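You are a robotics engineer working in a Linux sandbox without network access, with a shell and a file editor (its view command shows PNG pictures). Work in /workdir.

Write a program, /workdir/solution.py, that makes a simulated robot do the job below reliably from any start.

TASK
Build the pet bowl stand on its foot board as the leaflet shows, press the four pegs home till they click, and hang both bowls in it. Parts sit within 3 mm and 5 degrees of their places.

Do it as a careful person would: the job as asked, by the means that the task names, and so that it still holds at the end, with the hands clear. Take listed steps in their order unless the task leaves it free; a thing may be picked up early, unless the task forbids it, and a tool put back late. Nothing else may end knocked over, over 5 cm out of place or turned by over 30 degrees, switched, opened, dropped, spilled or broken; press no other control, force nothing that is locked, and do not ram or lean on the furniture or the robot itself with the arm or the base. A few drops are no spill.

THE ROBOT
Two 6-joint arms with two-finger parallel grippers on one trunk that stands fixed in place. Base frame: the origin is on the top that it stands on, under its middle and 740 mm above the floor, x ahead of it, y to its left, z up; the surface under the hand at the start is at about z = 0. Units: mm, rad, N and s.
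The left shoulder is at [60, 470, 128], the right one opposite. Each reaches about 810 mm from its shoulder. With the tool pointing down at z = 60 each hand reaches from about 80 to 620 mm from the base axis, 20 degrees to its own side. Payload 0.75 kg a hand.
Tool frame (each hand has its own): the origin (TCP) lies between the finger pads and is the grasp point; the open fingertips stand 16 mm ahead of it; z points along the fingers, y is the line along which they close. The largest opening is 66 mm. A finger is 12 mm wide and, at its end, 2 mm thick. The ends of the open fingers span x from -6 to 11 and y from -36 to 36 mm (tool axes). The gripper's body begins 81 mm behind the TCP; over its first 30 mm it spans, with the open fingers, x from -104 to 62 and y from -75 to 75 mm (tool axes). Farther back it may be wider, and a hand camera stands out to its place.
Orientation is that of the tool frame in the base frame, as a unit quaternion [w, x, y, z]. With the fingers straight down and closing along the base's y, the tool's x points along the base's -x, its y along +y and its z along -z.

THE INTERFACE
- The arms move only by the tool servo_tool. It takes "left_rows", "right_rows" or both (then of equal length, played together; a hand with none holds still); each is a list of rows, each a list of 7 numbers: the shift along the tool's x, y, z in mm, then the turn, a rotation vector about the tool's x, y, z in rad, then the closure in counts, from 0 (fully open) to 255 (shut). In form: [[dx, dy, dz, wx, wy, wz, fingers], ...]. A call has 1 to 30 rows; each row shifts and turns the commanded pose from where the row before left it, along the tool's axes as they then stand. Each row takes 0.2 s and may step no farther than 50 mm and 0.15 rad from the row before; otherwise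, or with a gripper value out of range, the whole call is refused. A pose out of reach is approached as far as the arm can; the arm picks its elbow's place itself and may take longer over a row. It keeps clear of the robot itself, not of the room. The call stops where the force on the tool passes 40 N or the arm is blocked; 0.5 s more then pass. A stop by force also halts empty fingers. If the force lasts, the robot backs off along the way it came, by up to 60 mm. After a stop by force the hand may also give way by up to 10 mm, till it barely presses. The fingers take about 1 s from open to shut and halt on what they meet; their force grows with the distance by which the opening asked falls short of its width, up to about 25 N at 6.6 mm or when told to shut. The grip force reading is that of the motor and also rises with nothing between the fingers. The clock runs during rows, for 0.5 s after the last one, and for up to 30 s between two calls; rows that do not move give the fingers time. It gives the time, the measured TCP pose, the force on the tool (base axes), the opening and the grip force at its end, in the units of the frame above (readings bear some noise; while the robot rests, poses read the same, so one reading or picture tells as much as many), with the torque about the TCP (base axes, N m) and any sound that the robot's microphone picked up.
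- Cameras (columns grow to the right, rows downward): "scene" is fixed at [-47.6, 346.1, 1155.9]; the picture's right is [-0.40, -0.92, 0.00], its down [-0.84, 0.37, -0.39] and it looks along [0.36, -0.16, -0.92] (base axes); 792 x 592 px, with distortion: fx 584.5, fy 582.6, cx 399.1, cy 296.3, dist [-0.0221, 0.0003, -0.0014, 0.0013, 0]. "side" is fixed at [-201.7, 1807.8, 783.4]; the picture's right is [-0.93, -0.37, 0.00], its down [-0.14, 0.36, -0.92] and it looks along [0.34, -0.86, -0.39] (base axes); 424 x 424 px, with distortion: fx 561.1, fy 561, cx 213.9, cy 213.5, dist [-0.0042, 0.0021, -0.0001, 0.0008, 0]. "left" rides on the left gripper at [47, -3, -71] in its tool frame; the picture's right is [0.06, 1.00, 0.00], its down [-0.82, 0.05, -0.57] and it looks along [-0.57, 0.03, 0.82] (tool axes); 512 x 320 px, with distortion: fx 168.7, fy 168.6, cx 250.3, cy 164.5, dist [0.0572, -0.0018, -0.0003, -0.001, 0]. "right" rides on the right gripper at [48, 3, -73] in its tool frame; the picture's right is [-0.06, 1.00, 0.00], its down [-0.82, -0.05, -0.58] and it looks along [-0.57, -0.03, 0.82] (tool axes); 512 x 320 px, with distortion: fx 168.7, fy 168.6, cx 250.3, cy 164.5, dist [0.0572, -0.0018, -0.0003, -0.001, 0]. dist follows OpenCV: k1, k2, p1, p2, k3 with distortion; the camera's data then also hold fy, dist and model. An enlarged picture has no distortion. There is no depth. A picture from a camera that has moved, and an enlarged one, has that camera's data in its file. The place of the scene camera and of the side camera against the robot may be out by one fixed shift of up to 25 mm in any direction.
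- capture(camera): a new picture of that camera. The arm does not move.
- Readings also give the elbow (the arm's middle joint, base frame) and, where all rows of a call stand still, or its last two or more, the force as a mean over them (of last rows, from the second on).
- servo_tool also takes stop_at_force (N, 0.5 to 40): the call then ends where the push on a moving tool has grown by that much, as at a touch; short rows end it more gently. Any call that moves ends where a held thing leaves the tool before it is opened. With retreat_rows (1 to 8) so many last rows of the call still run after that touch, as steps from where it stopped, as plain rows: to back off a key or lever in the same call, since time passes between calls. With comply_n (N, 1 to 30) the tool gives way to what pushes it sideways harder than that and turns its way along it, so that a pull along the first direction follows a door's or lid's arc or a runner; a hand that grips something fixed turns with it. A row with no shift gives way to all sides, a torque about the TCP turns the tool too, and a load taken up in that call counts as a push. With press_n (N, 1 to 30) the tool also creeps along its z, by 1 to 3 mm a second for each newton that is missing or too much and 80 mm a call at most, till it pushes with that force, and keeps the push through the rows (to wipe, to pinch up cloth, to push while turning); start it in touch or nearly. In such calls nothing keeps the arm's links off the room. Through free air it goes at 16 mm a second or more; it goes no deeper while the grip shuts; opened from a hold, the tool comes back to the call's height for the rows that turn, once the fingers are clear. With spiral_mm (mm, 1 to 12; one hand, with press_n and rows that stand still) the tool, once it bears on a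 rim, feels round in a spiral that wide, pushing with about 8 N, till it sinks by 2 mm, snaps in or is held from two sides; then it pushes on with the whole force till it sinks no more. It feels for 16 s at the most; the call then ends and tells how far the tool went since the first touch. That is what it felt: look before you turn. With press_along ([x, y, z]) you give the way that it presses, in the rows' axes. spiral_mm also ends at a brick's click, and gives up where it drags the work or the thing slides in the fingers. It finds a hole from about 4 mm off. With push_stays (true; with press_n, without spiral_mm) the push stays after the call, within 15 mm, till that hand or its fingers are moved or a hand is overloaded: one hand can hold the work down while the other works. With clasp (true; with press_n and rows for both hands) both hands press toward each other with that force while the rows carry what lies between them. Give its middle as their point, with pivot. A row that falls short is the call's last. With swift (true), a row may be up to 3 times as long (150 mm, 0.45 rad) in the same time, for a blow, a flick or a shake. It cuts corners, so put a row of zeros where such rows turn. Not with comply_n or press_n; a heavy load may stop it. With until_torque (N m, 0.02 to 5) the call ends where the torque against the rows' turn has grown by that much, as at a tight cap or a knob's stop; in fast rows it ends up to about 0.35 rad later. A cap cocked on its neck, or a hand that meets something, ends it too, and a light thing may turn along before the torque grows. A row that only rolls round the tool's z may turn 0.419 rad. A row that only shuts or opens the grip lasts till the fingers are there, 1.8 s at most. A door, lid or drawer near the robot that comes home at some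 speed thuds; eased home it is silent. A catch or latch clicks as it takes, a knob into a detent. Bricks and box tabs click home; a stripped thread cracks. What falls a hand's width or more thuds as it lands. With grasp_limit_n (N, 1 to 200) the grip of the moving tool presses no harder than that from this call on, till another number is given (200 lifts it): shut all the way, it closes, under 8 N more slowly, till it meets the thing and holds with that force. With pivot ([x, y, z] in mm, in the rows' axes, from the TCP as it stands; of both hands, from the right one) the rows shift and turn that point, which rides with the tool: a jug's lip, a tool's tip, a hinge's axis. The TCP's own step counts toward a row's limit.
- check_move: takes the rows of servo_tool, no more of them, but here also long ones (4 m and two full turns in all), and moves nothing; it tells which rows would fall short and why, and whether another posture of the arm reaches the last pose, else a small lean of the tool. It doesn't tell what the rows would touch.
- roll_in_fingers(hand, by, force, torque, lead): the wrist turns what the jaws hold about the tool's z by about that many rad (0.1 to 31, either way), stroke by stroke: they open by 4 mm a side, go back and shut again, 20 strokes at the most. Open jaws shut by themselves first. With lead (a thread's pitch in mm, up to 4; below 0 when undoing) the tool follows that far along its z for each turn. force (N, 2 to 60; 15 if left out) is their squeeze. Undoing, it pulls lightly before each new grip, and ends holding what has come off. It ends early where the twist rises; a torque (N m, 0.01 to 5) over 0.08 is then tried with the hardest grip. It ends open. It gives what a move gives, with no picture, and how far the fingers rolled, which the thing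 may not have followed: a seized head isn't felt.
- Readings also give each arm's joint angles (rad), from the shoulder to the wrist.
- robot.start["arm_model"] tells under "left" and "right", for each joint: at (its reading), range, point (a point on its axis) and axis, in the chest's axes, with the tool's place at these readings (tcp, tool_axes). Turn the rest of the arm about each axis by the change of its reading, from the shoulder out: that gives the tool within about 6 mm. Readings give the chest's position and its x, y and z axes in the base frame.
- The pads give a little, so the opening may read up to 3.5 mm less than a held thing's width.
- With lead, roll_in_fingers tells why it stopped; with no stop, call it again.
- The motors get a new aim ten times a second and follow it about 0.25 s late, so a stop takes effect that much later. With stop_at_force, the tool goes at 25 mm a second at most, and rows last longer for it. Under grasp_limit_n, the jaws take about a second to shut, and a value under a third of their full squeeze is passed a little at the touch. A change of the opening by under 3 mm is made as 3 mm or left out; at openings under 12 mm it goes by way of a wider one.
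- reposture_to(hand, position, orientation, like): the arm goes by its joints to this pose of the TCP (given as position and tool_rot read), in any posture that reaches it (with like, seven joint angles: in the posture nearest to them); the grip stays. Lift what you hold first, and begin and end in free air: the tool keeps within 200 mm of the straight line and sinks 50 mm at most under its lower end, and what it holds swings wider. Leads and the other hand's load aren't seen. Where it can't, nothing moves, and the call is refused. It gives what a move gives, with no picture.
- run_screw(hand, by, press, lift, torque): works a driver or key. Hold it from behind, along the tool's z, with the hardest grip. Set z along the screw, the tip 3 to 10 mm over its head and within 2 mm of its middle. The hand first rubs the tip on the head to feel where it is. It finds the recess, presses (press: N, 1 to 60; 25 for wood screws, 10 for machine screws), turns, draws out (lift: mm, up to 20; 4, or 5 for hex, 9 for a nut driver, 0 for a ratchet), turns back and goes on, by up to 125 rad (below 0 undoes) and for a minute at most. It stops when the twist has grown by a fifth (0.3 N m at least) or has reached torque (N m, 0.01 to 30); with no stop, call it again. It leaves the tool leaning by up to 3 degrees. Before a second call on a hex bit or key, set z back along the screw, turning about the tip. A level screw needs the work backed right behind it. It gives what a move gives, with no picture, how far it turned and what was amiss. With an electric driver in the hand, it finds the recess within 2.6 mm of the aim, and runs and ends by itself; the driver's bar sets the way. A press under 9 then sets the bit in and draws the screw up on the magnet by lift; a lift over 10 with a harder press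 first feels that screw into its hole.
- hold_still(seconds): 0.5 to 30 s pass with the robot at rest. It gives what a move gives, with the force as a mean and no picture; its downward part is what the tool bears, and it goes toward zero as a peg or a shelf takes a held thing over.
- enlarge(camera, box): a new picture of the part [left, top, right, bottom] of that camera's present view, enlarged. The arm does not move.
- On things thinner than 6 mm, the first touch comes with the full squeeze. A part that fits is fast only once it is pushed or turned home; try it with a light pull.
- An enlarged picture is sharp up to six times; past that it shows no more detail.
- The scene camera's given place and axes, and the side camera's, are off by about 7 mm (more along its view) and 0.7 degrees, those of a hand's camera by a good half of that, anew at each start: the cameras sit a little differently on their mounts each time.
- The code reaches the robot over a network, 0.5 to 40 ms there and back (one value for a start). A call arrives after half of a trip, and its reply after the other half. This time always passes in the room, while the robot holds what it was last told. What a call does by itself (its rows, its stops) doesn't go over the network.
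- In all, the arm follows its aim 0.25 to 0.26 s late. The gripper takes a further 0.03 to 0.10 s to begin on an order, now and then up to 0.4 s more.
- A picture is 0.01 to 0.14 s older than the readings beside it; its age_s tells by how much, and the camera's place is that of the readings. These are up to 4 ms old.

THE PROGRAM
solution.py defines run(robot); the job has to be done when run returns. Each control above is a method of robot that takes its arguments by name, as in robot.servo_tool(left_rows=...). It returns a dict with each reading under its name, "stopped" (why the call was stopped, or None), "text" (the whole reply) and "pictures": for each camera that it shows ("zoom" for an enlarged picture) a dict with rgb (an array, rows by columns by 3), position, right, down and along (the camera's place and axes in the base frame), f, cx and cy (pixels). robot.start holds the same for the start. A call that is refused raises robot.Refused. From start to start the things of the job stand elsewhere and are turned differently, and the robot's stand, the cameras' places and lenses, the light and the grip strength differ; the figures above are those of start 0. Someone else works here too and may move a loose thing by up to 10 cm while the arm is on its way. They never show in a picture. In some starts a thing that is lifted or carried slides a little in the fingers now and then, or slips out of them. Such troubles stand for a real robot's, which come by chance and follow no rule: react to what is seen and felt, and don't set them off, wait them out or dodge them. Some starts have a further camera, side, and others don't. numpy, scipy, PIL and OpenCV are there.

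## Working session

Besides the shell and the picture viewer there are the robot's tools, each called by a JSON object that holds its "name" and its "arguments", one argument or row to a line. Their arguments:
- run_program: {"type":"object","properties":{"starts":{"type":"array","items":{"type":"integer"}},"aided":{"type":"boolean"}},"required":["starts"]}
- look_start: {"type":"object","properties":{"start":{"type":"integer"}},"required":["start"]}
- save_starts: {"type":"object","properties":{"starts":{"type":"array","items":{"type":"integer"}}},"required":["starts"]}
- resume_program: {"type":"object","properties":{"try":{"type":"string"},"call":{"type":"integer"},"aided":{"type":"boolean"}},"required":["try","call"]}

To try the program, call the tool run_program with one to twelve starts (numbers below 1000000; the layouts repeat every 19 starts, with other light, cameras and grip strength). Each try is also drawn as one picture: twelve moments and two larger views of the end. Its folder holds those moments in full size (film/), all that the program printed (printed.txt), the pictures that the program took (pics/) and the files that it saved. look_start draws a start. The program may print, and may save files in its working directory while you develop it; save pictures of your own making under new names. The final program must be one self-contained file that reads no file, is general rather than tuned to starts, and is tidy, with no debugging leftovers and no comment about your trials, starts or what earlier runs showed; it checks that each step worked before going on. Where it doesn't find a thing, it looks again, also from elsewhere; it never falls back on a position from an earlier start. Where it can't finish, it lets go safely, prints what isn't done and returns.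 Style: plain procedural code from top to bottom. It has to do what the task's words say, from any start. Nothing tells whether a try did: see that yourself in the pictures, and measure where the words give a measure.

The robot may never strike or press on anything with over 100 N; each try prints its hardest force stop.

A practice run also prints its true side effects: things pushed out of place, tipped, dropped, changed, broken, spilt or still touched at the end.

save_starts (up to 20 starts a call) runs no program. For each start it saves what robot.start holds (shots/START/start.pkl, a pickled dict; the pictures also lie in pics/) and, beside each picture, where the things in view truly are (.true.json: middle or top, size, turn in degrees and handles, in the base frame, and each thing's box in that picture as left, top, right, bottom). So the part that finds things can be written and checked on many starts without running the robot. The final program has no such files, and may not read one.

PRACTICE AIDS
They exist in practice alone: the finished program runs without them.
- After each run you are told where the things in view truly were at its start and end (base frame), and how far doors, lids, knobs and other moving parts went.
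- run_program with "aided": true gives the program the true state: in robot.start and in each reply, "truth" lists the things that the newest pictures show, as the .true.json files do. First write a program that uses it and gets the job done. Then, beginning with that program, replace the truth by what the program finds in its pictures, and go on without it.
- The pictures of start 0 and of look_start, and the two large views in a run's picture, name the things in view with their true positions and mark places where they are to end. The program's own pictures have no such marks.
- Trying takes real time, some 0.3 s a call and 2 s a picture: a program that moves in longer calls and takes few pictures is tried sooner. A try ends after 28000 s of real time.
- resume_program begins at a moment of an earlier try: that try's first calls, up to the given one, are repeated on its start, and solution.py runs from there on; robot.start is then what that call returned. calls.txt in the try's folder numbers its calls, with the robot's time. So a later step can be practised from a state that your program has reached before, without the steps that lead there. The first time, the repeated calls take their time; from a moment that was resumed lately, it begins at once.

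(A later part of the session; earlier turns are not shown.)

```bash
cd /workdir; cat src/h_move.py src/i_map.py
```

```text
# ---------------------------------------------------------------- moving joints that stick

STIFFNESS = np.array([43., 265, 227, 10.4, 37, 10.4])
LAG_MEAN = np.array([[0, 0, 2.5, 0], [0, -20, 9, 6], [-2.5, 0, 7.5, 0], [0, 0, 2.5, 0], [0, 0, 3, 0], [0, 0, 2.5, 0]]) * 1e-3
LAG_SPREAD = np.array([[2, 0, 2, 0], [6, 6, 4, 4], [4, 3, 3, 2], [3, 0, 2, 0], [3, 0, 2, 0], [3, 0, 2, 0]]) * 1e-3
LAG_DRIFT = np.array([1, 3, 2.5, 2, 2.5, 1.5]) * 1e-3
RESTING = np.array([-0.5, -0.7, 2.05, 0, 1.6, 0])
PARKED = np.array([-1.75, 0.45, 1.05, 0, 1.64, 0])


def lag_terms(q, ways):
    """A joint trails its command by a sag and, the way it moves, by friction; both grow with the reach."""
    fore = FORE * np.sin(q[1] + q[2])
    reach = np.array([0, (UPPER * np.sin(q[1] + CRANK) + fore) / 400, fore / 300, 0, 0, 0])
    return np.column_stack([np.ones(6), reach, ways, ways * reach])


def lag(hand, q, ways):
    return (lag_terms(q, ways) * arms[hand]['lag']).sum(1)


def learn_lag(hand, aim, ways, travel):
    arm = arms[hand]
    terms, miss = lag_terms(arm['q'], ways), aim - arm['q'] - lag(hand, arm['q'], ways)
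    for j, (h, P) in enumerate(zip(terms, arm['lag cov'])):
        P[0, 0] += LAG_DRIFT[j] ** 2 * min(1.0, 0.03 + travel / 150)
        if ways[j]:
            gain = P @ h / (h @ P @ h + 2e-3 ** 2)
            arm['lag'][j] += gain * np.clip(miss[j], -0.012, 0.012)
            P -= np.outer(gain, h @ P)


def note_reply(reply):
    state['reply'] = reply
    for hand, arm in arms.items():
        note_joints(hand, read_joints(reply, hand))
        arm['width'] = reply[hand + '_gripper_width']


def play(aims, **options):
    """Commands each hand through its list of joint angles; tells why the call stopped, if it did."""
    poses = {hand: [arms[hand]['aim']] + [fk(hand, q) for q in qs] for hand, qs in aims.items()}
    rows = {hand: [] for hand in aims}
    for i in range(max(map(len, aims.values()))):
        ends = {hand: (P[min(i, len(P) - 1)], P[min(i + 1, len(P) - 1)]) for hand, P in poses.items()}
        n = 1 + int(max(np.max(np.divide(gap(A, B), (49, 8.4))) for A, B in ends.values()))
        for hand, (A, B) in ends.items():
            for k in range(n):
                step = untwist(inv(blend(A, B, k / n)) @ blend(A, B, (k + 1) / n))
                rows[hand].append([float(v) for v in step] + [arms[hand]['closure']])
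    for first in range(0, max(map(len, rows.values())), 30):
        reply = state['robot'].servo_tool(**{hand + '_rows': r[first:first + 30] for hand, r in rows.items()}, **options)
        note_reply(reply)
        if reply['stopped']:
            for hand in aims:
                arms[hand].update(aim=read_pose(reply, hand), adrift=True)
            return reply['stopped']
    for hand, P in poses.items():
        arms[hand]['aim'] = P[-1]
    return None


def reset_command(hand):
    """In free air, makes the arm's commanded pose known again."""
    arm = arms[hand]
    q = arm['q'] + lag(hand, arm['q'], np.zeros(6))
    T = fk(hand, q)
    x, y, z, w = Rotation.from_matrix(T[:3, :3]).as_quat()
    try:
        note_reply(state['robot'].reposture_to(hand=hand, position=T[:3, 3].tolist(), orientation=[float(v) for v in (w, x, y, z)],
                                               like=np.insert(q, 2, 0).tolist()))
        arm.update(aim=T, adrift=False)
    except state['robot'].Refused:
        arm['lag cov'][:, 0, 0] += 0.01 ** 2


def paced(hand, path, pace):
    """Commands for a path of true joint angles, eased in and out, and the way each joint ends up moving."""
    path = np.array([joints(hand)] + list(path)) - arms[hand]['offsets']
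    poses = [fk(hand, q) for q in path]
    along = np.r_[0, np.cumsum([np.max(np.divide(gap(A, B), (46, 7.8))) + 1e-9 for A, B in zip(poses, poses[1:])])]
    n = int(np.ceil(along[-1] / pace + 1.2))
    speed = np.minimum(1, np.minimum((np.arange(n) + 1) / 1.7, (n - np.arange(n)) / 2.7))
    qs = np.column_stack([np.interp(np.r_[0, np.cumsum(speed)] / speed.sum(), along / along[-1], column) for column in path.T])
    ways = np.sign(np.diff(qs, axis=0)) * (np.abs(np.diff(qs, axis=0)) > 3e-4)
    aims = [q + lag(hand, q, way) for q, way in zip(qs[1:], ways)]
    return aims + aims[-1:], ways[-1] * (np.abs(qs[-1] - qs[max(0, n - 3)]) > 0.008)


def follow(paths, pace=1.0, free=True, **options):
    """Moves each hand along its path; only in free air does this teach the lags."""
    plans = {hand: paced(hand, path, pace) for hand, path in paths.items()}
    before = {hand: locate(hand) for hand in paths}
    stopped = play({hand: aims for hand, (aims, _) in plans.items()}, **options)
    for hand, (aims, ways) in plans.items():
        if free and not stopped:
            learn_lag(hand, aims[-1], ways, gap(before[hand], locate(hand))[0])
    return stopped


def flange_goal(hand, T):
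    return inv(things[hand + ' base']['T']) @ T @ inv(things[hand]['T'])


def solve(hand, T, near=None, margin=0.12):
    """True joint angles for a tool pose, well within the limits and away from the singular postures."""
    q = ik(hand, flange_goal(hand, T), near)
    if q is None or (q < Q_MIN + margin).any() or (q > Q_MAX - margin).any() or q[2] < 0.3 + 1.5 * margin or q[4] < 2.5 * margin:
        return None
    return q


def straight(hand, q, A, B, margin=0.12):
    """The joint path that takes the tool in a line from A, where the arm is at q, to B."""
    path, n = [], 1 + int(np.max(np.divide(gap(A, B), (15, 5))))
    for i in range(n):
        last, q = q, solve(hand, blend(A, B, (i + 1) / n), q, margin)
        if q is None or np.abs(q - last).max() > 0.4:
            return None
        path.append(q)
    return path


def slide(hand, T, pace=0.5, **options):
    """Moves the tool in a line to T; tells what went wrong, if anything."""
    path = straight(hand, joints(hand), locate(hand), T, 0.03)
    return follow({hand: path}, pace, **options) if path else 'out of reach'


def shortfall(hand, T, point):
    now = locate(hand)
    return np.r_[apply(T, point) - apply(now, point), rotvec(T @ inv(now))]


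def settle(hand, T, point, within, tries=5):
    """Nudges the joints till a point of the tool is where T puts it, to within (level mm, height mm, tilt and turn in degrees)."""
    arm, boost = arms[hand], np.zeros(6)
    limit = np.r_[within[0], within[0], within[1], np.radians([within[2], within[2], within[3]])]
    for attempt in range(tries + 1):
        miss = shortfall(hand, T, point)
        good = np.abs(miss) < limit
        if good.all() or attempt == tries:
            return good.all()
        J, q = jacobian(hand, joints(hand), point), arm['q']
        step = np.zeros(6)
        if not good[3:].all():
            step = np.linalg.solve(J, miss)
            step[3:] *= np.abs(step[3:]) > 0.5 * limit[3:].min()
        if good[2]:
            miss[2] = 0
        step[:3] = np.linalg.solve(J[:3, :3], miss[:3] - J[:3, 3:] @ step[3:])
        step[:3] *= np.abs(step[:3]) * np.linalg.norm(J[:3, :3] / limit[:3, None], axis=0) > 0.4
        step *= min(1.0, 0.06 / np.abs(step).max(initial=1e-9))
        ways = np.sign(step)
        aim = q + step + lag(hand, q, ways) + ways * np.maximum(boost * ways, 0)
        if play({hand: [aim, aim]}):
            return False
        moved = (arm['q'] - q) * ways > 0.001
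        boost = np.where(moved, 0, ways * (np.maximum(boost * ways, 0) + 0.0015))
        learn_lag(hand, aim, ways * moved, 0)


def set_fingers(hand, width):
    arms[hand]['closure'] = int(np.clip(round((66 - width) / 0.2588), 0, 255))


def grip(hand, width):
    """Opens or shuts the fingers with the arm at rest, and tells the opening they come to."""
    set_fingers(hand, width)
    note_reply(state['robot'].servo_tool(**{hand + '_rows': [[0, 0, 0, 0, 0, 0, arms[hand]['closure']]]}))
    return arms[hand]['width']


# ---------------------------------------------------------------- finding a free way

def load_of(hand):
    return (held(hand), things[held(hand)]['T']) if held(hand) else None


def obstacles(hand, skip=()):
    return walls_of(room_bodies([held(hand), *skip]) + arm_bodies(OTHER[hand]))


def room_at(hand, q, walls, width=None, load=None, enough=40.0):
    """The clearance of an arm at q; its upper arm, which starts at its own pedestal, is left out."""
    return clearance([b for b in arm_bodies(hand, q, width, load) if b[0] is not UPPER_ARM], walls, enough)


def route(hand, goal, start=None, skip=()):
    """A joint path to the goal that keeps clear of everything: the direct one, or one arched over it."""
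    start = joints(hand) if start is None else start
    walls, load = obstacles(hand, skip), load_of(hand)
    width = max(arms[hand]['width'], 0 if load else 66 - 0.2588 * arms[hand]['closure'])
    ends = [room_at(hand, q, walls, width, load) for q in (start, goal)]
    tips = [fk(hand, q)[:3, 3] for q in (start, goal)]
    n = 8 + int(np.abs((goal - start) * [500, 500, 400, 200, 200, 120]).max() / 20)
    s, rng = np.linspace(0, 1, n + 1)[1:, None], np.random.default_rng(1)
    arch = np.minimum(1, np.minimum(s, 1 - s) / 0.3)
    arch = arch * (2 - arch)
    bulges = [np.array([0, -a, -b, 0, 0, 0]) for a, b in ((0, 0), (0.08, 0.05), (0.16, 0.1), (0.3, 0.1), (0.3, -0.15), (0.45, 0.2), (0.6, -0.1))]
    bulges += list(rng.normal([0, -0.35, 0, 0, 0, 0], [0.3, 0.25, 0.3, 0.3, 0.3, 0.3], (40, 6)))
    for wanted in (25, 12):
        for i, bulge in enumerate(bulges):
            share = s if i == 0 else s * s * (3 - 2 * s)
            path = start + share * (goal - start) + arch * bulge
            if (path < Q_MIN + 0.08).any() or (path > Q_MAX - 0.08).any() or path[:, 2].min() < 0.35 or path[:, 4].min() < min(0.25, start[4]):
                continue
            for q in path[rng.permutation(n)]:
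                tip = fk(hand, q)[:3, 3]
                need = min([wanted] + [end - 2 + 0.15 * np.linalg.norm(tip - p) for end, p in zip(ends, tips)])
                if room_at(hand, q, walls, width, load, need + 1) < need:
                    break
            else:
                return list(path)
    return None


def travel(hand, goal, skip=()):
    """Takes an arm through free air to true joint angles; tells what went wrong, if anything."""
    if arms[hand]['adrift'] and room_at(hand, joints(hand), obstacles(hand), None, load_of(hand)) > 15:
        reset_command(hand)
    if np.abs(goal - joints(hand)).max() < 0.02:
        return None
    path = route(hand, goal, skip=skip)
    return follow({hand: path}) if path else 'no free way'


def withdraw(posture, hands=tuple(SIDE)):
    """Takes the arms, together if that is safe, to a posture out of the way."""
    hands = [hand for hand in hands if np.abs(posture - joints(hand)).max() > 0.15]
    paths = {hand: route(hand, posture) for hand in hands if not arms[hand]['adrift']}
    if len(paths) == 2 and all(paths.values()) and all(min(SIDE[h] * -fk(h, q)[1, 3] for q in paths[h]) > 120 for h in SIDE):
        follow(paths)
    for hand in hands + hands[:1]:
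        if np.abs(posture - joints(hand)).max() > 0.15:
            travel(hand, posture)


# ---------------------------------------------------------------- the survey, and getting to know the arms

WOOD = ['top', 'leg', 'long rail', 'end rail', 'cross rail']
AT_REST = (1e3, 1e3, 0.15), (0.1, 0.1, 1e3)


def begin(robot):
    """Sets up the filter from the first readings."""
    for table in (state, things, arms):
        table.clear()
    lenses = {camera: as_view(robot.start['pictures'][camera]) for camera in ('scene', 'left', 'right')}
    state.update(robot=robot, reply=robot.start, cov=np.zeros((0, 0)), lens=lenses, fixtures=[], seated={0: 'board'}, mishaps={})
    for lens in lenses.values():
        lens['grey'] = bench_colour(lens)
    hang('scene camera', None, lenses['scene']['T'], doubt((14, 14, 18), 0.8))
    for hand in SIDE:
        q = read_joints(robot.start, hand)
        T, mount = fk(hand, q), inv(fk(hand, q)) @ lenses[hand]['T']
        arms[hand] = dict(q=q, offsets=np.zeros(6), mount=mount, width=robot.start[hand + '_gripper_width'], closure=0, aim=T, adrift=True,
                          lag=LAG_MEAN.copy(), **{'lag cov': np.array([np.diag(s ** 2) for s in LAG_SPREAD])})
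        hang(hand + ' base', None, np.eye(4), spread(np.eye(4), (6, 6, 3), (0.15, 0.15, 0.4), pose(SHOULDER[hand])))
        hang(hand + ' arm', hand + ' base', T, np.diag(np.radians([0.01, 0.4, 0.5, 2.2, 2.2, 2.2]) ** 2))
        hang(hand, hand + ' arm', np.eye(4), WOBBLE)
        hang(hand + ' camera', hand, mount, doubt((3.2, 3.2, 5.5), 0.5))
        hang(hand + ' fingers', hand, np.eye(4), doubt(0.01, 0.01))
    note_reply(robot.start)


def bench_picture():
    """The whole bench from the scene camera, put together from enlarged pictures."""
    lens = dict(state['lens']['scene'], T=locate('scene camera'))
    uv = project(lens, np.array(list(itertools.product(range(BENCH[0], BENCH[1], 20), range(BENCH[2], BENCH[3], 20), [0.0]))))
    uv, size = uv[in_picture(lens, uv)], np.array(lens['rgb'].shape[1::-1]) / 2.4
    lo, hi = uv.min(0), np.maximum(uv.max(0), uv.min(0) + size)
    starts = [np.linspace(a, b - s, int(np.ceil((b - a) / (s - 12)))) for a, b, s in zip(lo, hi, size)]
    boxes = [np.r_[c, c + size] for c in map(np.array, itertools.product(*starts)) if ((uv > c) & (uv < c + size)).all(1).any()]
    tiles = [as_view(state['robot'].enlarge(camera='scene', box=[int(v) for v in b])['pictures']['zoom']) for b in boxes]
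    return dict(stitch(tiles), T=lens['T'], frame='scene camera', grey=lens['grey'])


def unexplained(view, skip=()):
    """The pixels of the bench that no known part covers."""
    area = np.zeros(view['rgb'].shape[:2], np.uint8)
    cv2.fillConvexPoly(area, project(view, [(BENCH[i], BENCH[j], 0) for i, j in ((0, 2), (0, 3), (1, 3), (1, 2))]).astype(np.int32), 1)
    for name in parts():
        if not things[name]['lost'] and kind_of(name) not in skip:
            cv2.fillConvexPoly(area, hull_pixels(view, SHAPES[kind_of(name)], locate(name), 2), 0)
    for body, T in state['fixtures']:
        cv2.fillConvexPoly(area, cv2.convexHull(project(view, apply(T, body['skin'])).clip(-1e4, 1e4).astype(np.int32)), 0)
    return area


def missing(kind):
    """The names of a kind's parts whose place is not known."""
    names = [f'{kind} {i + 1}' if SHAPES[kind]['count'] > 1 else kind for i in range(SHAPES[kind]['count'])]
    return [name for name in names if name not in things or things[name]['lost']]


def enter(view, kind, T, rest):
    """Enters a part found at T, where it must lie as rest does but for a level shift and turn."""
    name, camera = missing(kind)[0], locate(view['frame'])
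    cov = spread(T, (1, 1, 30), 1e-3, facing(T[:3, 3], T[:3, 3] - camera[:3, 3], EY)) + spread(T, 1e-3, (2, 2, 1))
    hang(name, view['frame'], inv(camera) @ T, cov, kind=kind, lost=False, lead=0.0)
    rehang(name, None, 0)
    turn = (T @ inv(rest))[:3, :3]
    level = pose(T[:3, 3] * [1, 1, 0], rot(EZ * np.arctan2(turn[1, 0] - turn[0, 1], turn[0, 0] + turn[1, 1]))) @ rest
    expect(name, None, level, spread(level, *AT_REST) + (kind == 'peg') * doubt(0.3, 2))
    observe(view, name)
    return name


def settle_twin(view, name):
    """Turns a part's frame so that its slots or its notch agree with the pictures so far; tells if it had to."""
    view['T'], shape, walls = locate(view['frame']), SHAPES[kind_of(name)], screens(view, name)
    scores = np.array([edge_support(view, shape, locate(name) @ pose(R=R), walls) for R in shape['twins']])
    scores[0] += things[name]['lead']
    turn_frame(name, pose(R=shape['twins'][scores.argmax()]))
    things[name]['lead'] = np.diff(np.sort(scores))[-1]
    return scores.argmax() > 0


def turn_frame(name, turn):
    at, A = things[name]['at'], adjoint(inv(turn))
    things[name]['T'] = things[name]['T'] @ turn
    state['cov'][at] = A @ state['cov'][at]
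    state['cov'][:, at] = state['cov'][:, at] @ A.T


def find_standing_pegs(view):
    """Pegs in their holder show as dark heads over its holes."""
    view['T'] = locate(view['frame'])
    T, ring = locate('holder'), np.array(ring_points(EZ * 20, 6.5, 1, 1))[:, :3]
    bare = np.median(sample(view['rgb'], project(view, apply(T, [(x, 0, 10) for x in (-80, -44, 0, 44, 80)]))), 0)
    for x, y in HOLDER_HOLES:
        U = pose(apply(T, (x, y, 0)) * [1, 1, 0] + EZ * 25)
        head = np.median(sample(view['rgb'], project(view, apply(U, ring))), 0)
        known = any(gap(locate(name), U)[0] < 10 for name in parts('peg') if not things[name]['lost'])
        if head[1] < 0.65 * bare[1] and missing('peg') and not known:
            enter(view, 'peg', U, pose(EZ * 25))


def gather(view, kinds, level=0.0):
    """Enters the missing parts of these kinds that a picture from above shows lying at a level."""
    kinds = [kind for kind in kinds if missing(kind)]
    if kinds:
        view['T'] = locate(view['frame'])
        loose = min(1.0, np.trace(relative(view['frame'], None)[2][3:5, 3:5]) / np.radians(1) ** 2)
        for hit in find_parts(view, kinds, unexplained(view, ['board', 'top'] if level else []), level, loose):
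            if missing(hit['kind']):
                name = enter(view, hit['kind'], locate(view['frame']) @ hit['seen'], hit['rest'])
                if 'twins' in SHAPES[hit['kind']]:
                    close = take_picture('scene', corners_of(name, 5))
                    observe(close, name)
                    settle_twin(close, name)


def survey():
    """With the arms out of the way, checks the loose parts and looks for those that are missing."""
    withdraw(PARKED)
    view = bench_picture()
    for name in parts():
        if not things[name]['lost'] and things[name]['parent'] is None and observe(view, name) is False:
            things[name]['lost'] = True
    for kinds in (['board'], ['holder'], WOOD, ['bowl']):
        gather(view, kinds)
    if not missing('holder'):
        find_standing_pegs(view)
    gather(view, ['peg'])
    state['fixtures'] = state['fixtures'] or find_leaflet(view, unexplained(view))


def viewpoint(hand, target, distance, avoid=()):
    """A posture from which a hand's camera sees a point clear of the fingers, unlike the postures to avoid."""
    rng, walls, best = np.random.default_rng(len(avoid)), obstacles(hand), None
    mount = things[hand + ' camera']['T'][:3, 3]
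    for _ in range(300):
        toward = unit(target - SHOULDER[hand])
        T = facing((0, 0, 0), toward * rng.uniform(0, 1.2) - EZ + rng.normal(0, 0.45, 3), rng.normal(size=3))
        T[:3, 3] = target - T[:3, :3] @ (mount + unit([-0.15, 0, 1]) * distance * rng.uniform(0.9, 1.4))
        q = solve(hand, T, margin=0.2)
        if q is None or abs(q[3]) > 1.6 or T[2, 3] < 130 or T[2, 2] > -0.5:
            continue
        unlike = min([np.linalg.norm((q - other)[3:]) for other in avoid], default=0)
        cost = np.abs(q - joints(hand)).max() + np.linalg.norm(T[:3, 3] - target) / 200 - 2 * min(unlike, 1.3)
        if (best is None or cost < best[0]) and room_at(hand, q, walls, 66, load_of(hand)) > 30:
            best = cost, q
    return None if best is None else best[1]


def calibrate(hand):
    """Learns how a hand's camera sits, from its fingers, and how the arm misreads, from known parts; tells if that worked."""
    postures, good = [], 0
    own = sorted(parts(*WOOD), key=lambda name: np.linalg.norm(locate(name)[:3, 3] - SHOULDER[hand] - [250, 150 * SIDE[hand], 0]))
    for name in ['board', 'board'] + own[:1] + ['board'] * 3:
        q = viewpoint(hand, locate(name)[:3, 3], 260, postures)
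        if q is None or travel(hand, q):
            continue
        postures.append(q)
        view = take_picture(hand)
        if np.trace(relative(hand + ' camera', hand)[2][:3, :3]) > 0.5:
            for width in (14, 34):
                shape = finger_shape(grip(hand, width))
                observe(dict(take_picture(hand), open=view['rgb']), hand + ' fingers', shape, 0.75)
            grip(hand, 66)
        if observe(view, name, least=0.7):
            good += 1
            for other in nearby(hand, 5):
                if other != name:
                    observe(view, other, least=0.7)
        if good == 3:
            break
    withdraw(RESTING, [hand])
    return good >= 2
```

```bash
cd /workdir; cat src/j_plan.py
```

```text
# ---------------------------------------------------------------- where the parts belong, and how they can be held

def seat_table():
    """The seats in the leaflet's order: pose on the board, depth of the fit, and the points of earlier seats that take the part."""
    seats = []

    def add(kind, x, y, z, yaw, depth, mates):
        seats.append(dict(kind=kind, T=pose((x, y, z)) @ turned(EZ, yaw), depth=depth, mates=[(m, np.r_[p, z]) for m, p in mates]))

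    add('board', 0, 0, 0, 0, 0, [])
    for (x, y), yaw in zip(CORNERS, (0, 270, 90, 180)):
        add('leg', x, y, 48.7, yaw, 16.8, [(0, (x - 20, y)), (0, (x + 20, y))])
    for y, yaw, legs in ((-66, 0, (1, 3)), (66, 180, (2, 4))):
        add('long rail', 0, y, 88.2, yaw, 28, zip(legs, [(-134, y), (134, y)]))
    for x, legs in ((-145, (1, 2)), (145, (3, 4))):
        add('end rail', x, 0, 88.2, 90, 28, zip(legs, [(x, -55), (x, 55)]))
    add('cross rail', 0, 0, 92.2, 90, 20, [(5, (0, -61)), (6, (0, 61))])
    add('top', 0, 0, 109.2, 0, 0, enumerate(CORNERS, 1))
    for x, y in CORNERS:
        add('peg', x, y, 109.2, 0, 28, [(10, (x - 20, y)), (10, (x + 20, y))])
    for x, y in BOWL_HOLES:
        add('bowl', x, y, 97.5, 0, 39, [(10, (x - 20, y)), (10, (x + 20, y))])
    return seats


SEATS = seat_table()
PINCH = np.array([4.3, 0, 10])
SPINS = [rot(EZ * k * np.pi / 12) for k in range(24)]
ALIKE = {'end rail': HALF_TURNS, 'cross rail': HALF_TURNS, 'top': HALF_TURNS, 'peg': SPINS, 'bowl': SPINS}
LET_GO_ABOVE = {'peg': 6, 'bowl': 13}


def seat_pose(index):
    """Where a part has to go, given where the parts that take it really are."""
    seat, board = SEATS[index], locate('board')
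    meant = np.array([p for _, p in seat['mates']])
    found = np.array([apply(inv(board) @ locate(state['seated'][m]) @ inv(SEATS[m]['T']), p) for m, p in seat['mates']])
    a, b = meant - meant.mean(0), found - found.mean(0)
    yaw = np.arctan2(np.cross(a, b)[:, 2].sum(), (a * b).sum())
    return board @ pose(found.mean(0), rot(EZ * yaw)) @ pose(-meant.mean(0)) @ seat['T']


def pinches(point, inward, across, width, pitches, cost=0.0):
    """Tool poses in a part's frame that pinch a point from one side, at some pitches and either way round."""
    return [dict(T=facing(point, inward, way * across) @ turned(EY, pitch) @ pose(-PINCH), width=width, cost=cost)
            for way in (1, -1) for pitch in pitches]


def grasp_list(kind):
    fan, grasps = (0, -20, 20, -35, 35), []
    if kind == 'leg':
        for across in (EX, EY):
            grasps += pinches((0, 0, 20), -EZ, across, 30, (0, -20, 20, -35, 35, -50, 50))
            for way in (1, -1):
                grasps += pinches((0, 0, -17), way * np.cross(across, EZ), across, 30, fan)
    elif 'rail' in kind:
        height = SHAPES[kind]['half'][2]
        for x, cost in ((-18, 0), (18, 0), (-60, 0.5), (60, 0.5)) if kind == 'long rail' else ((0, 0), (-28, 0.4), (28, 0.4)):
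            for way in (1, -1) if kind == 'long rail' else (1,):
                grasps += pinches((x, 0, way * (14 - height) / 2), -way * EZ, EY, 14, fan, cost)
                grasps += pinches((x, way * 3, 0), -way * EY, EZ, 2 * height, fan, cost)
    elif kind == 'top':
        grasps = pinches((0, 0, 2.5), -EZ, EX, 27.5, (0, -12, 12, -24, 24, -34, 34))
    elif kind == 'peg':
        for pitch in (0, 20, 42, 60, 80, 100, 120):
            grasps += [dict(g, T=g['T'] @ pose(-1.5 * EZ)) for g in pinches((0, 0, 14), -EZ, EY, 18, (pitch, -pitch) if pitch else (0,))
                       if g['T'][1, 1] > 0]
    elif kind == 'bowl':
        grasps = pinches((58, 0, 15), -EZ, EX, 10, (0, -15, 15, -28, 28))
    hull = walls_of(HULLS[kind])
    return [g for g in grasps if clearance(hand_bodies(g['T'], 66)[8:], hull) > 6]


GRASPS = {kind: grasp_list(kind) for kind in SHAPES}


# ---------------------------------------------------------------- planning a part's way into its seat

STANDOFF = 65


def backed(T, distance):
    return T @ pose(-EZ * distance)


def raised(T, height):
    return pose(EZ * height) @ T


def tilt_of(T):
    return np.degrees(np.arccos(np.clip(-T[2, 2], -1, 1)))


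def strain(q):
    """How awkward a posture is: stretched out, or with the wrist straight, folded or wrung."""
    return (3 * max(0, 0.95 - q[2]) + 2 * max(0, 0.7 - q[4]) + 3 * max(0, q[4] - 1.85)
            + 0.5 * max(0, abs(q[3]) - 0.8) + 0.2 * max(0, abs(q[5]) - 2))


def stances(hand, grasp, poses, lift, fuss):
    """The ways a hand can reach a part at one of these poses, back off and lift it, as (cost, pose's number, postures), best first."""
    found = []
    for i, P in enumerate(poses):
        T = P @ grasp['T']
        q = solve(hand, T) if tilt_of(T) < 53 and abs(T[2, 1]) < 0.45 else None
        others = [] if q is None else [solve(hand, U, q, 0.07) for U in (backed(T, STANDOFF), raised(T, lift))]
        if others and all(o is not None and np.abs(o - q).max() < 0.8 for o in others):
            cost = grasp['cost'] + fuss * (tilt_of(T) / 45) ** 2 + 2 * T[2, 1] ** 2 + max(map(strain, [q] + others))
            found.append((cost, i, [q] + others))
    return sorted(found, key=lambda f: f[0])


def crowding(hand, grasp, postures, walls):
    """The widest opening for which there is room at the postures, and what the lack of room costs."""
    bodies = [arm_bodies(hand, q, 66) for q in postures]
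    body = min(clearance(b[1:2] + b[10:], walls, 22) for b in bodies)
    for extra in (28, 18, 11) if body > 7 else ():
        opening = min(66, grasp['width'] + extra)
        fingers = arm_bodies(hand, postures[0], opening)[2:10]
        tips, sides = clearance(fingers, walls, 8), clearance([(s, raised(T, 5)) for s, T in fingers], walls, 8)
        if tips > 0.3 and sides > min(4, extra / 5):
            return opening, (22 - body) / 20 + (28 - extra) / 30
    return None, np.inf


def best_stance(hand, grasp, poses, lift, fuss, walls):
    """The least costly stance for which there is room: (cost, pose's number, opening), or None."""
    best = None
    for cost, i, postures in stances(hand, grasp, poses, lift, fuss)[:12]:
        if best is None or cost < best[0]:
            opening, more = crowding(hand, grasp, postures, walls(i))
            if opening and (best is None or cost + more < best[0]):
                best = cost + more, i, opening
    return best


def meeting(name, giver, held_by, taken_by, walls):
    """The cost of passing a part from one hand to the other, and its pose for that."""
    G = {giver: held_by['T'], OTHER[giver]: taken_by['T']}
    wide = [min(66, g['width'] + 24) for g in (held_by, taken_by)]
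    room = min(clearance(hand_bodies(backed(held_by['T'], a), wide[0] if a else held_by['width']),
                         walls_of(hand_bodies(backed(taken_by['T'], b), wide[1])), 18) for a, b in ((0, 0), (0, 30), (5, 0), (30, 0)))
    across, down = G['right'][:3, 2] - G['left'][:3, 2], G['right'][:3, 2] + G['left'][:3, 2]
    if room < 8 or np.linalg.norm(across) < 0.5:
        return np.inf, None
    middle = (G['left'][:3, 3] + G['right'][:3, 3]) / 2
    centred, found = inv(facing(middle, -down + 1e-3 * G['left'][:3, 0], across)), []
    for x, y, z, pitch, roll in itertools.product((270, 350), (0, -70, 70), (220, 290), (0, -30, 25), (0, -20, 20)):
        M = pose((x, y, z)) @ turned(EY, pitch) @ turned(EX, roll) @ centred
        qs = [(hand, solve(hand, backed(M @ G[hand], d), None, 0.15)) for hand in SIDE for d in (0, STANDOFF)]
        if all(q is not None for _, q in qs) and all(np.abs(qs[k][1] - qs[k + 1][1]).max() < 0.8 for k in (0, 2)):
            found.append((sum(strain(q) for _, q in qs) / 2 + z / 1000 + abs(pitch) / 300 + abs(roll) / 200, M, qs))
    for cost, M, qs in sorted(found, key=lambda f: f[0])[:25]:
        apart = clearance(arm_bodies(*qs[0], 66)[:2], walls_of(arm_bodies(*qs[2], 66)))
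        if apart > 30 and clearance(part_bodies(name, M), walls) > 30 and all(room_at(hand, q, walls, 66) > 30 for hand, q in qs):
            return 0.8 + cost + (18 - room) / 15, M
    return np.inf, None


def free_spots(name, walls):
    """Poses in which a part could be put down on the bench, well clear of the rest."""
    rng, rest, spots = np.random.default_rng(0), SHAPES[kind_of(name)]['rests'][0], []
    for x, y, yaw in rng.uniform((130, -330, 0), (520, 330, 360), (1500, 3)):
        M = pose((x, y, 0)) @ turned(EZ, yaw) @ rest
        if len(spots) < 160 and clearance(part_bodies(name, M), walls[1:], 30) >= 30:
            spots.append(M)
    return spots


def plan(kind, seats):
    """The first step of the best way to bring some part of a kind into one of these seats, or None if there is no way."""
    grasps, alike = list(GRASPS[kind]), [pose(R=R) for R in ALIKE.get(kind, [np.eye(3)])]
    holder = next((hand for hand in SIDE if held(hand)), None)
    names = [held(holder)] if holder else [n for n in parts(kind) if not things[n]['lost'] and n not in state['seated'].values()]
    if not names:
        return None
    around = functools.cache(lambda name: walls_of(room_bodies([name])))
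    room = around(names[0] if holder else None)
    nodes = list(itertools.product(SIDE, range(len(grasps))))
    shunned = lambda *key: state['mishaps'].get(key, 0)

    if holder:
        grasps.append(dict(T=inv(things[names[0]]['T']), width=arms[holder]['width'], cost=0))
        starts = {(holder, len(grasps) - 1): (0, None)}
    else:
        starts, lying_at = {}, [(name, S) for name in names for S in alike]
        poses = [locate(name) @ S for name, S in lying_at]
        for hand, g in nodes:
            best = best_stance(hand, grasps[g], poses, 50, 0.4, lambda i: around(lying_at[i][0]))
            if best:
                name, S = lying_at[best[1]]
                starts[hand, g] = best[0] + shunned(name, hand, g), dict(do='pick', hand=hand, name=name, grasp=dict(grasps[g], T=S @ grasps[g]['T']),
                                                                         opening=best[2], blame=(name, hand, g))

    goals = [(index, S) for index in seats for S in alike]
    goal_poses = [raised(P, LET_GO_ABOVE.get(kind, 0)) @ S for P in map(seat_pose, seats) for S in alike]
    ends = {}
    for hand, g in nodes + list(starts) * bool(holder):
        best = best_stance(hand, grasps[g], goal_poses, SEATS[seats[0]]['depth'] + 30, 1.5, lambda i: room)
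        if best:
            index, S = goals[best[1]]
            ends[hand, g] = best[0] + shunned(index, hand), dict(do='place', hand=hand, seat=index, turn=inv(S), opening=best[2], blame=(index, hand))

    spots = functools.cache(lambda: free_spots(names[0], room))

    @functools.cache
    def on_bench(node):
        found = {}
        for cost, i, postures in stances(node[0], grasps[node[1]], [M @ S for M in spots() for S in alike], 50, 0.4):
            found.setdefault(i // len(alike), (cost, i % len(alike), postures))
        return found

    @functools.cache
    def link(a, b):
        options = [(np.inf, None)]
        if a[0] != b[0] and kind in ('leg', 'long rail', 'end rail', 'cross rail'):
            for S in alike:
                taken_by = dict(grasps[b[1]], T=S @ grasps[b[1]]['T'])
                cost, M = meeting(names[0], a[0], grasps[a[1]], taken_by, room)
                options.append((cost, dict(do='pass', hand=a[0], at=M, grasp=taken_by, blame=(kind, b))))
        shared = sorted(on_bench(a).keys() & on_bench(b).keys(), key=lambda i: on_bench(a)[i][0] + on_bench(b)[i][0])
        for i in shared[:8]:
            fits = [crowding(n[0], grasps[n[1]], on_bench(n)[i][2], room) for n in (a, b)]
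            if fits[0][0] and fits[1][0]:
                cost = 0.8 + sum(fit[1] + on_bench(n)[i][0] for fit, n in zip(fits, (a, b)))
                options.append((cost, dict(do='put down', hand=a[0], at=spots()[i] @ alike[on_bench(a)[i][1]], opening=fits[0][0], blame=(kind, b))))
                break
        cost, step = min(options, key=lambda option: option[0])
        return cost + shunned(kind, b), step

    chains = [(starts[a][0] + ends[a][0], [a]) for a in starts if a in ends]
    chains += [(starts[a][0] + ends[b][0] + 1.0, [a, b]) for a in starts for b in ends if a != b]
    best, tried = (np.inf, None), 0
    for relay in (False, True):
        if relay:
            tried = 0
            chains = [(starts[a][0] + ends[b][0] + grasps[m[1]]['cost'] + 2.0, [a, m, b]) for a in starts for b in ends for m in nodes]
        for bound, chain in sorted(chains, key=lambda c: c[0]):
            if bound >= best[0] or (best[1] and tried > 25):
                break
            tried += 1
            cost = starts[chain[0]][0] + ends[chain[-1]][0]
            for a, b in zip(chain, chain[1:]):
                cost += link(a, b)[0] if cost < best[0] else 0
            if cost < best[0]:
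                best = cost, chain
    if best[1] is None:
        return None
    chain = best[1]
    return dict(starts[chain[0]][1] or (link(*chain[:2]) if len(chain) > 1 else ends[chain[0]])[1], cost=best[0], chain=chain)
```

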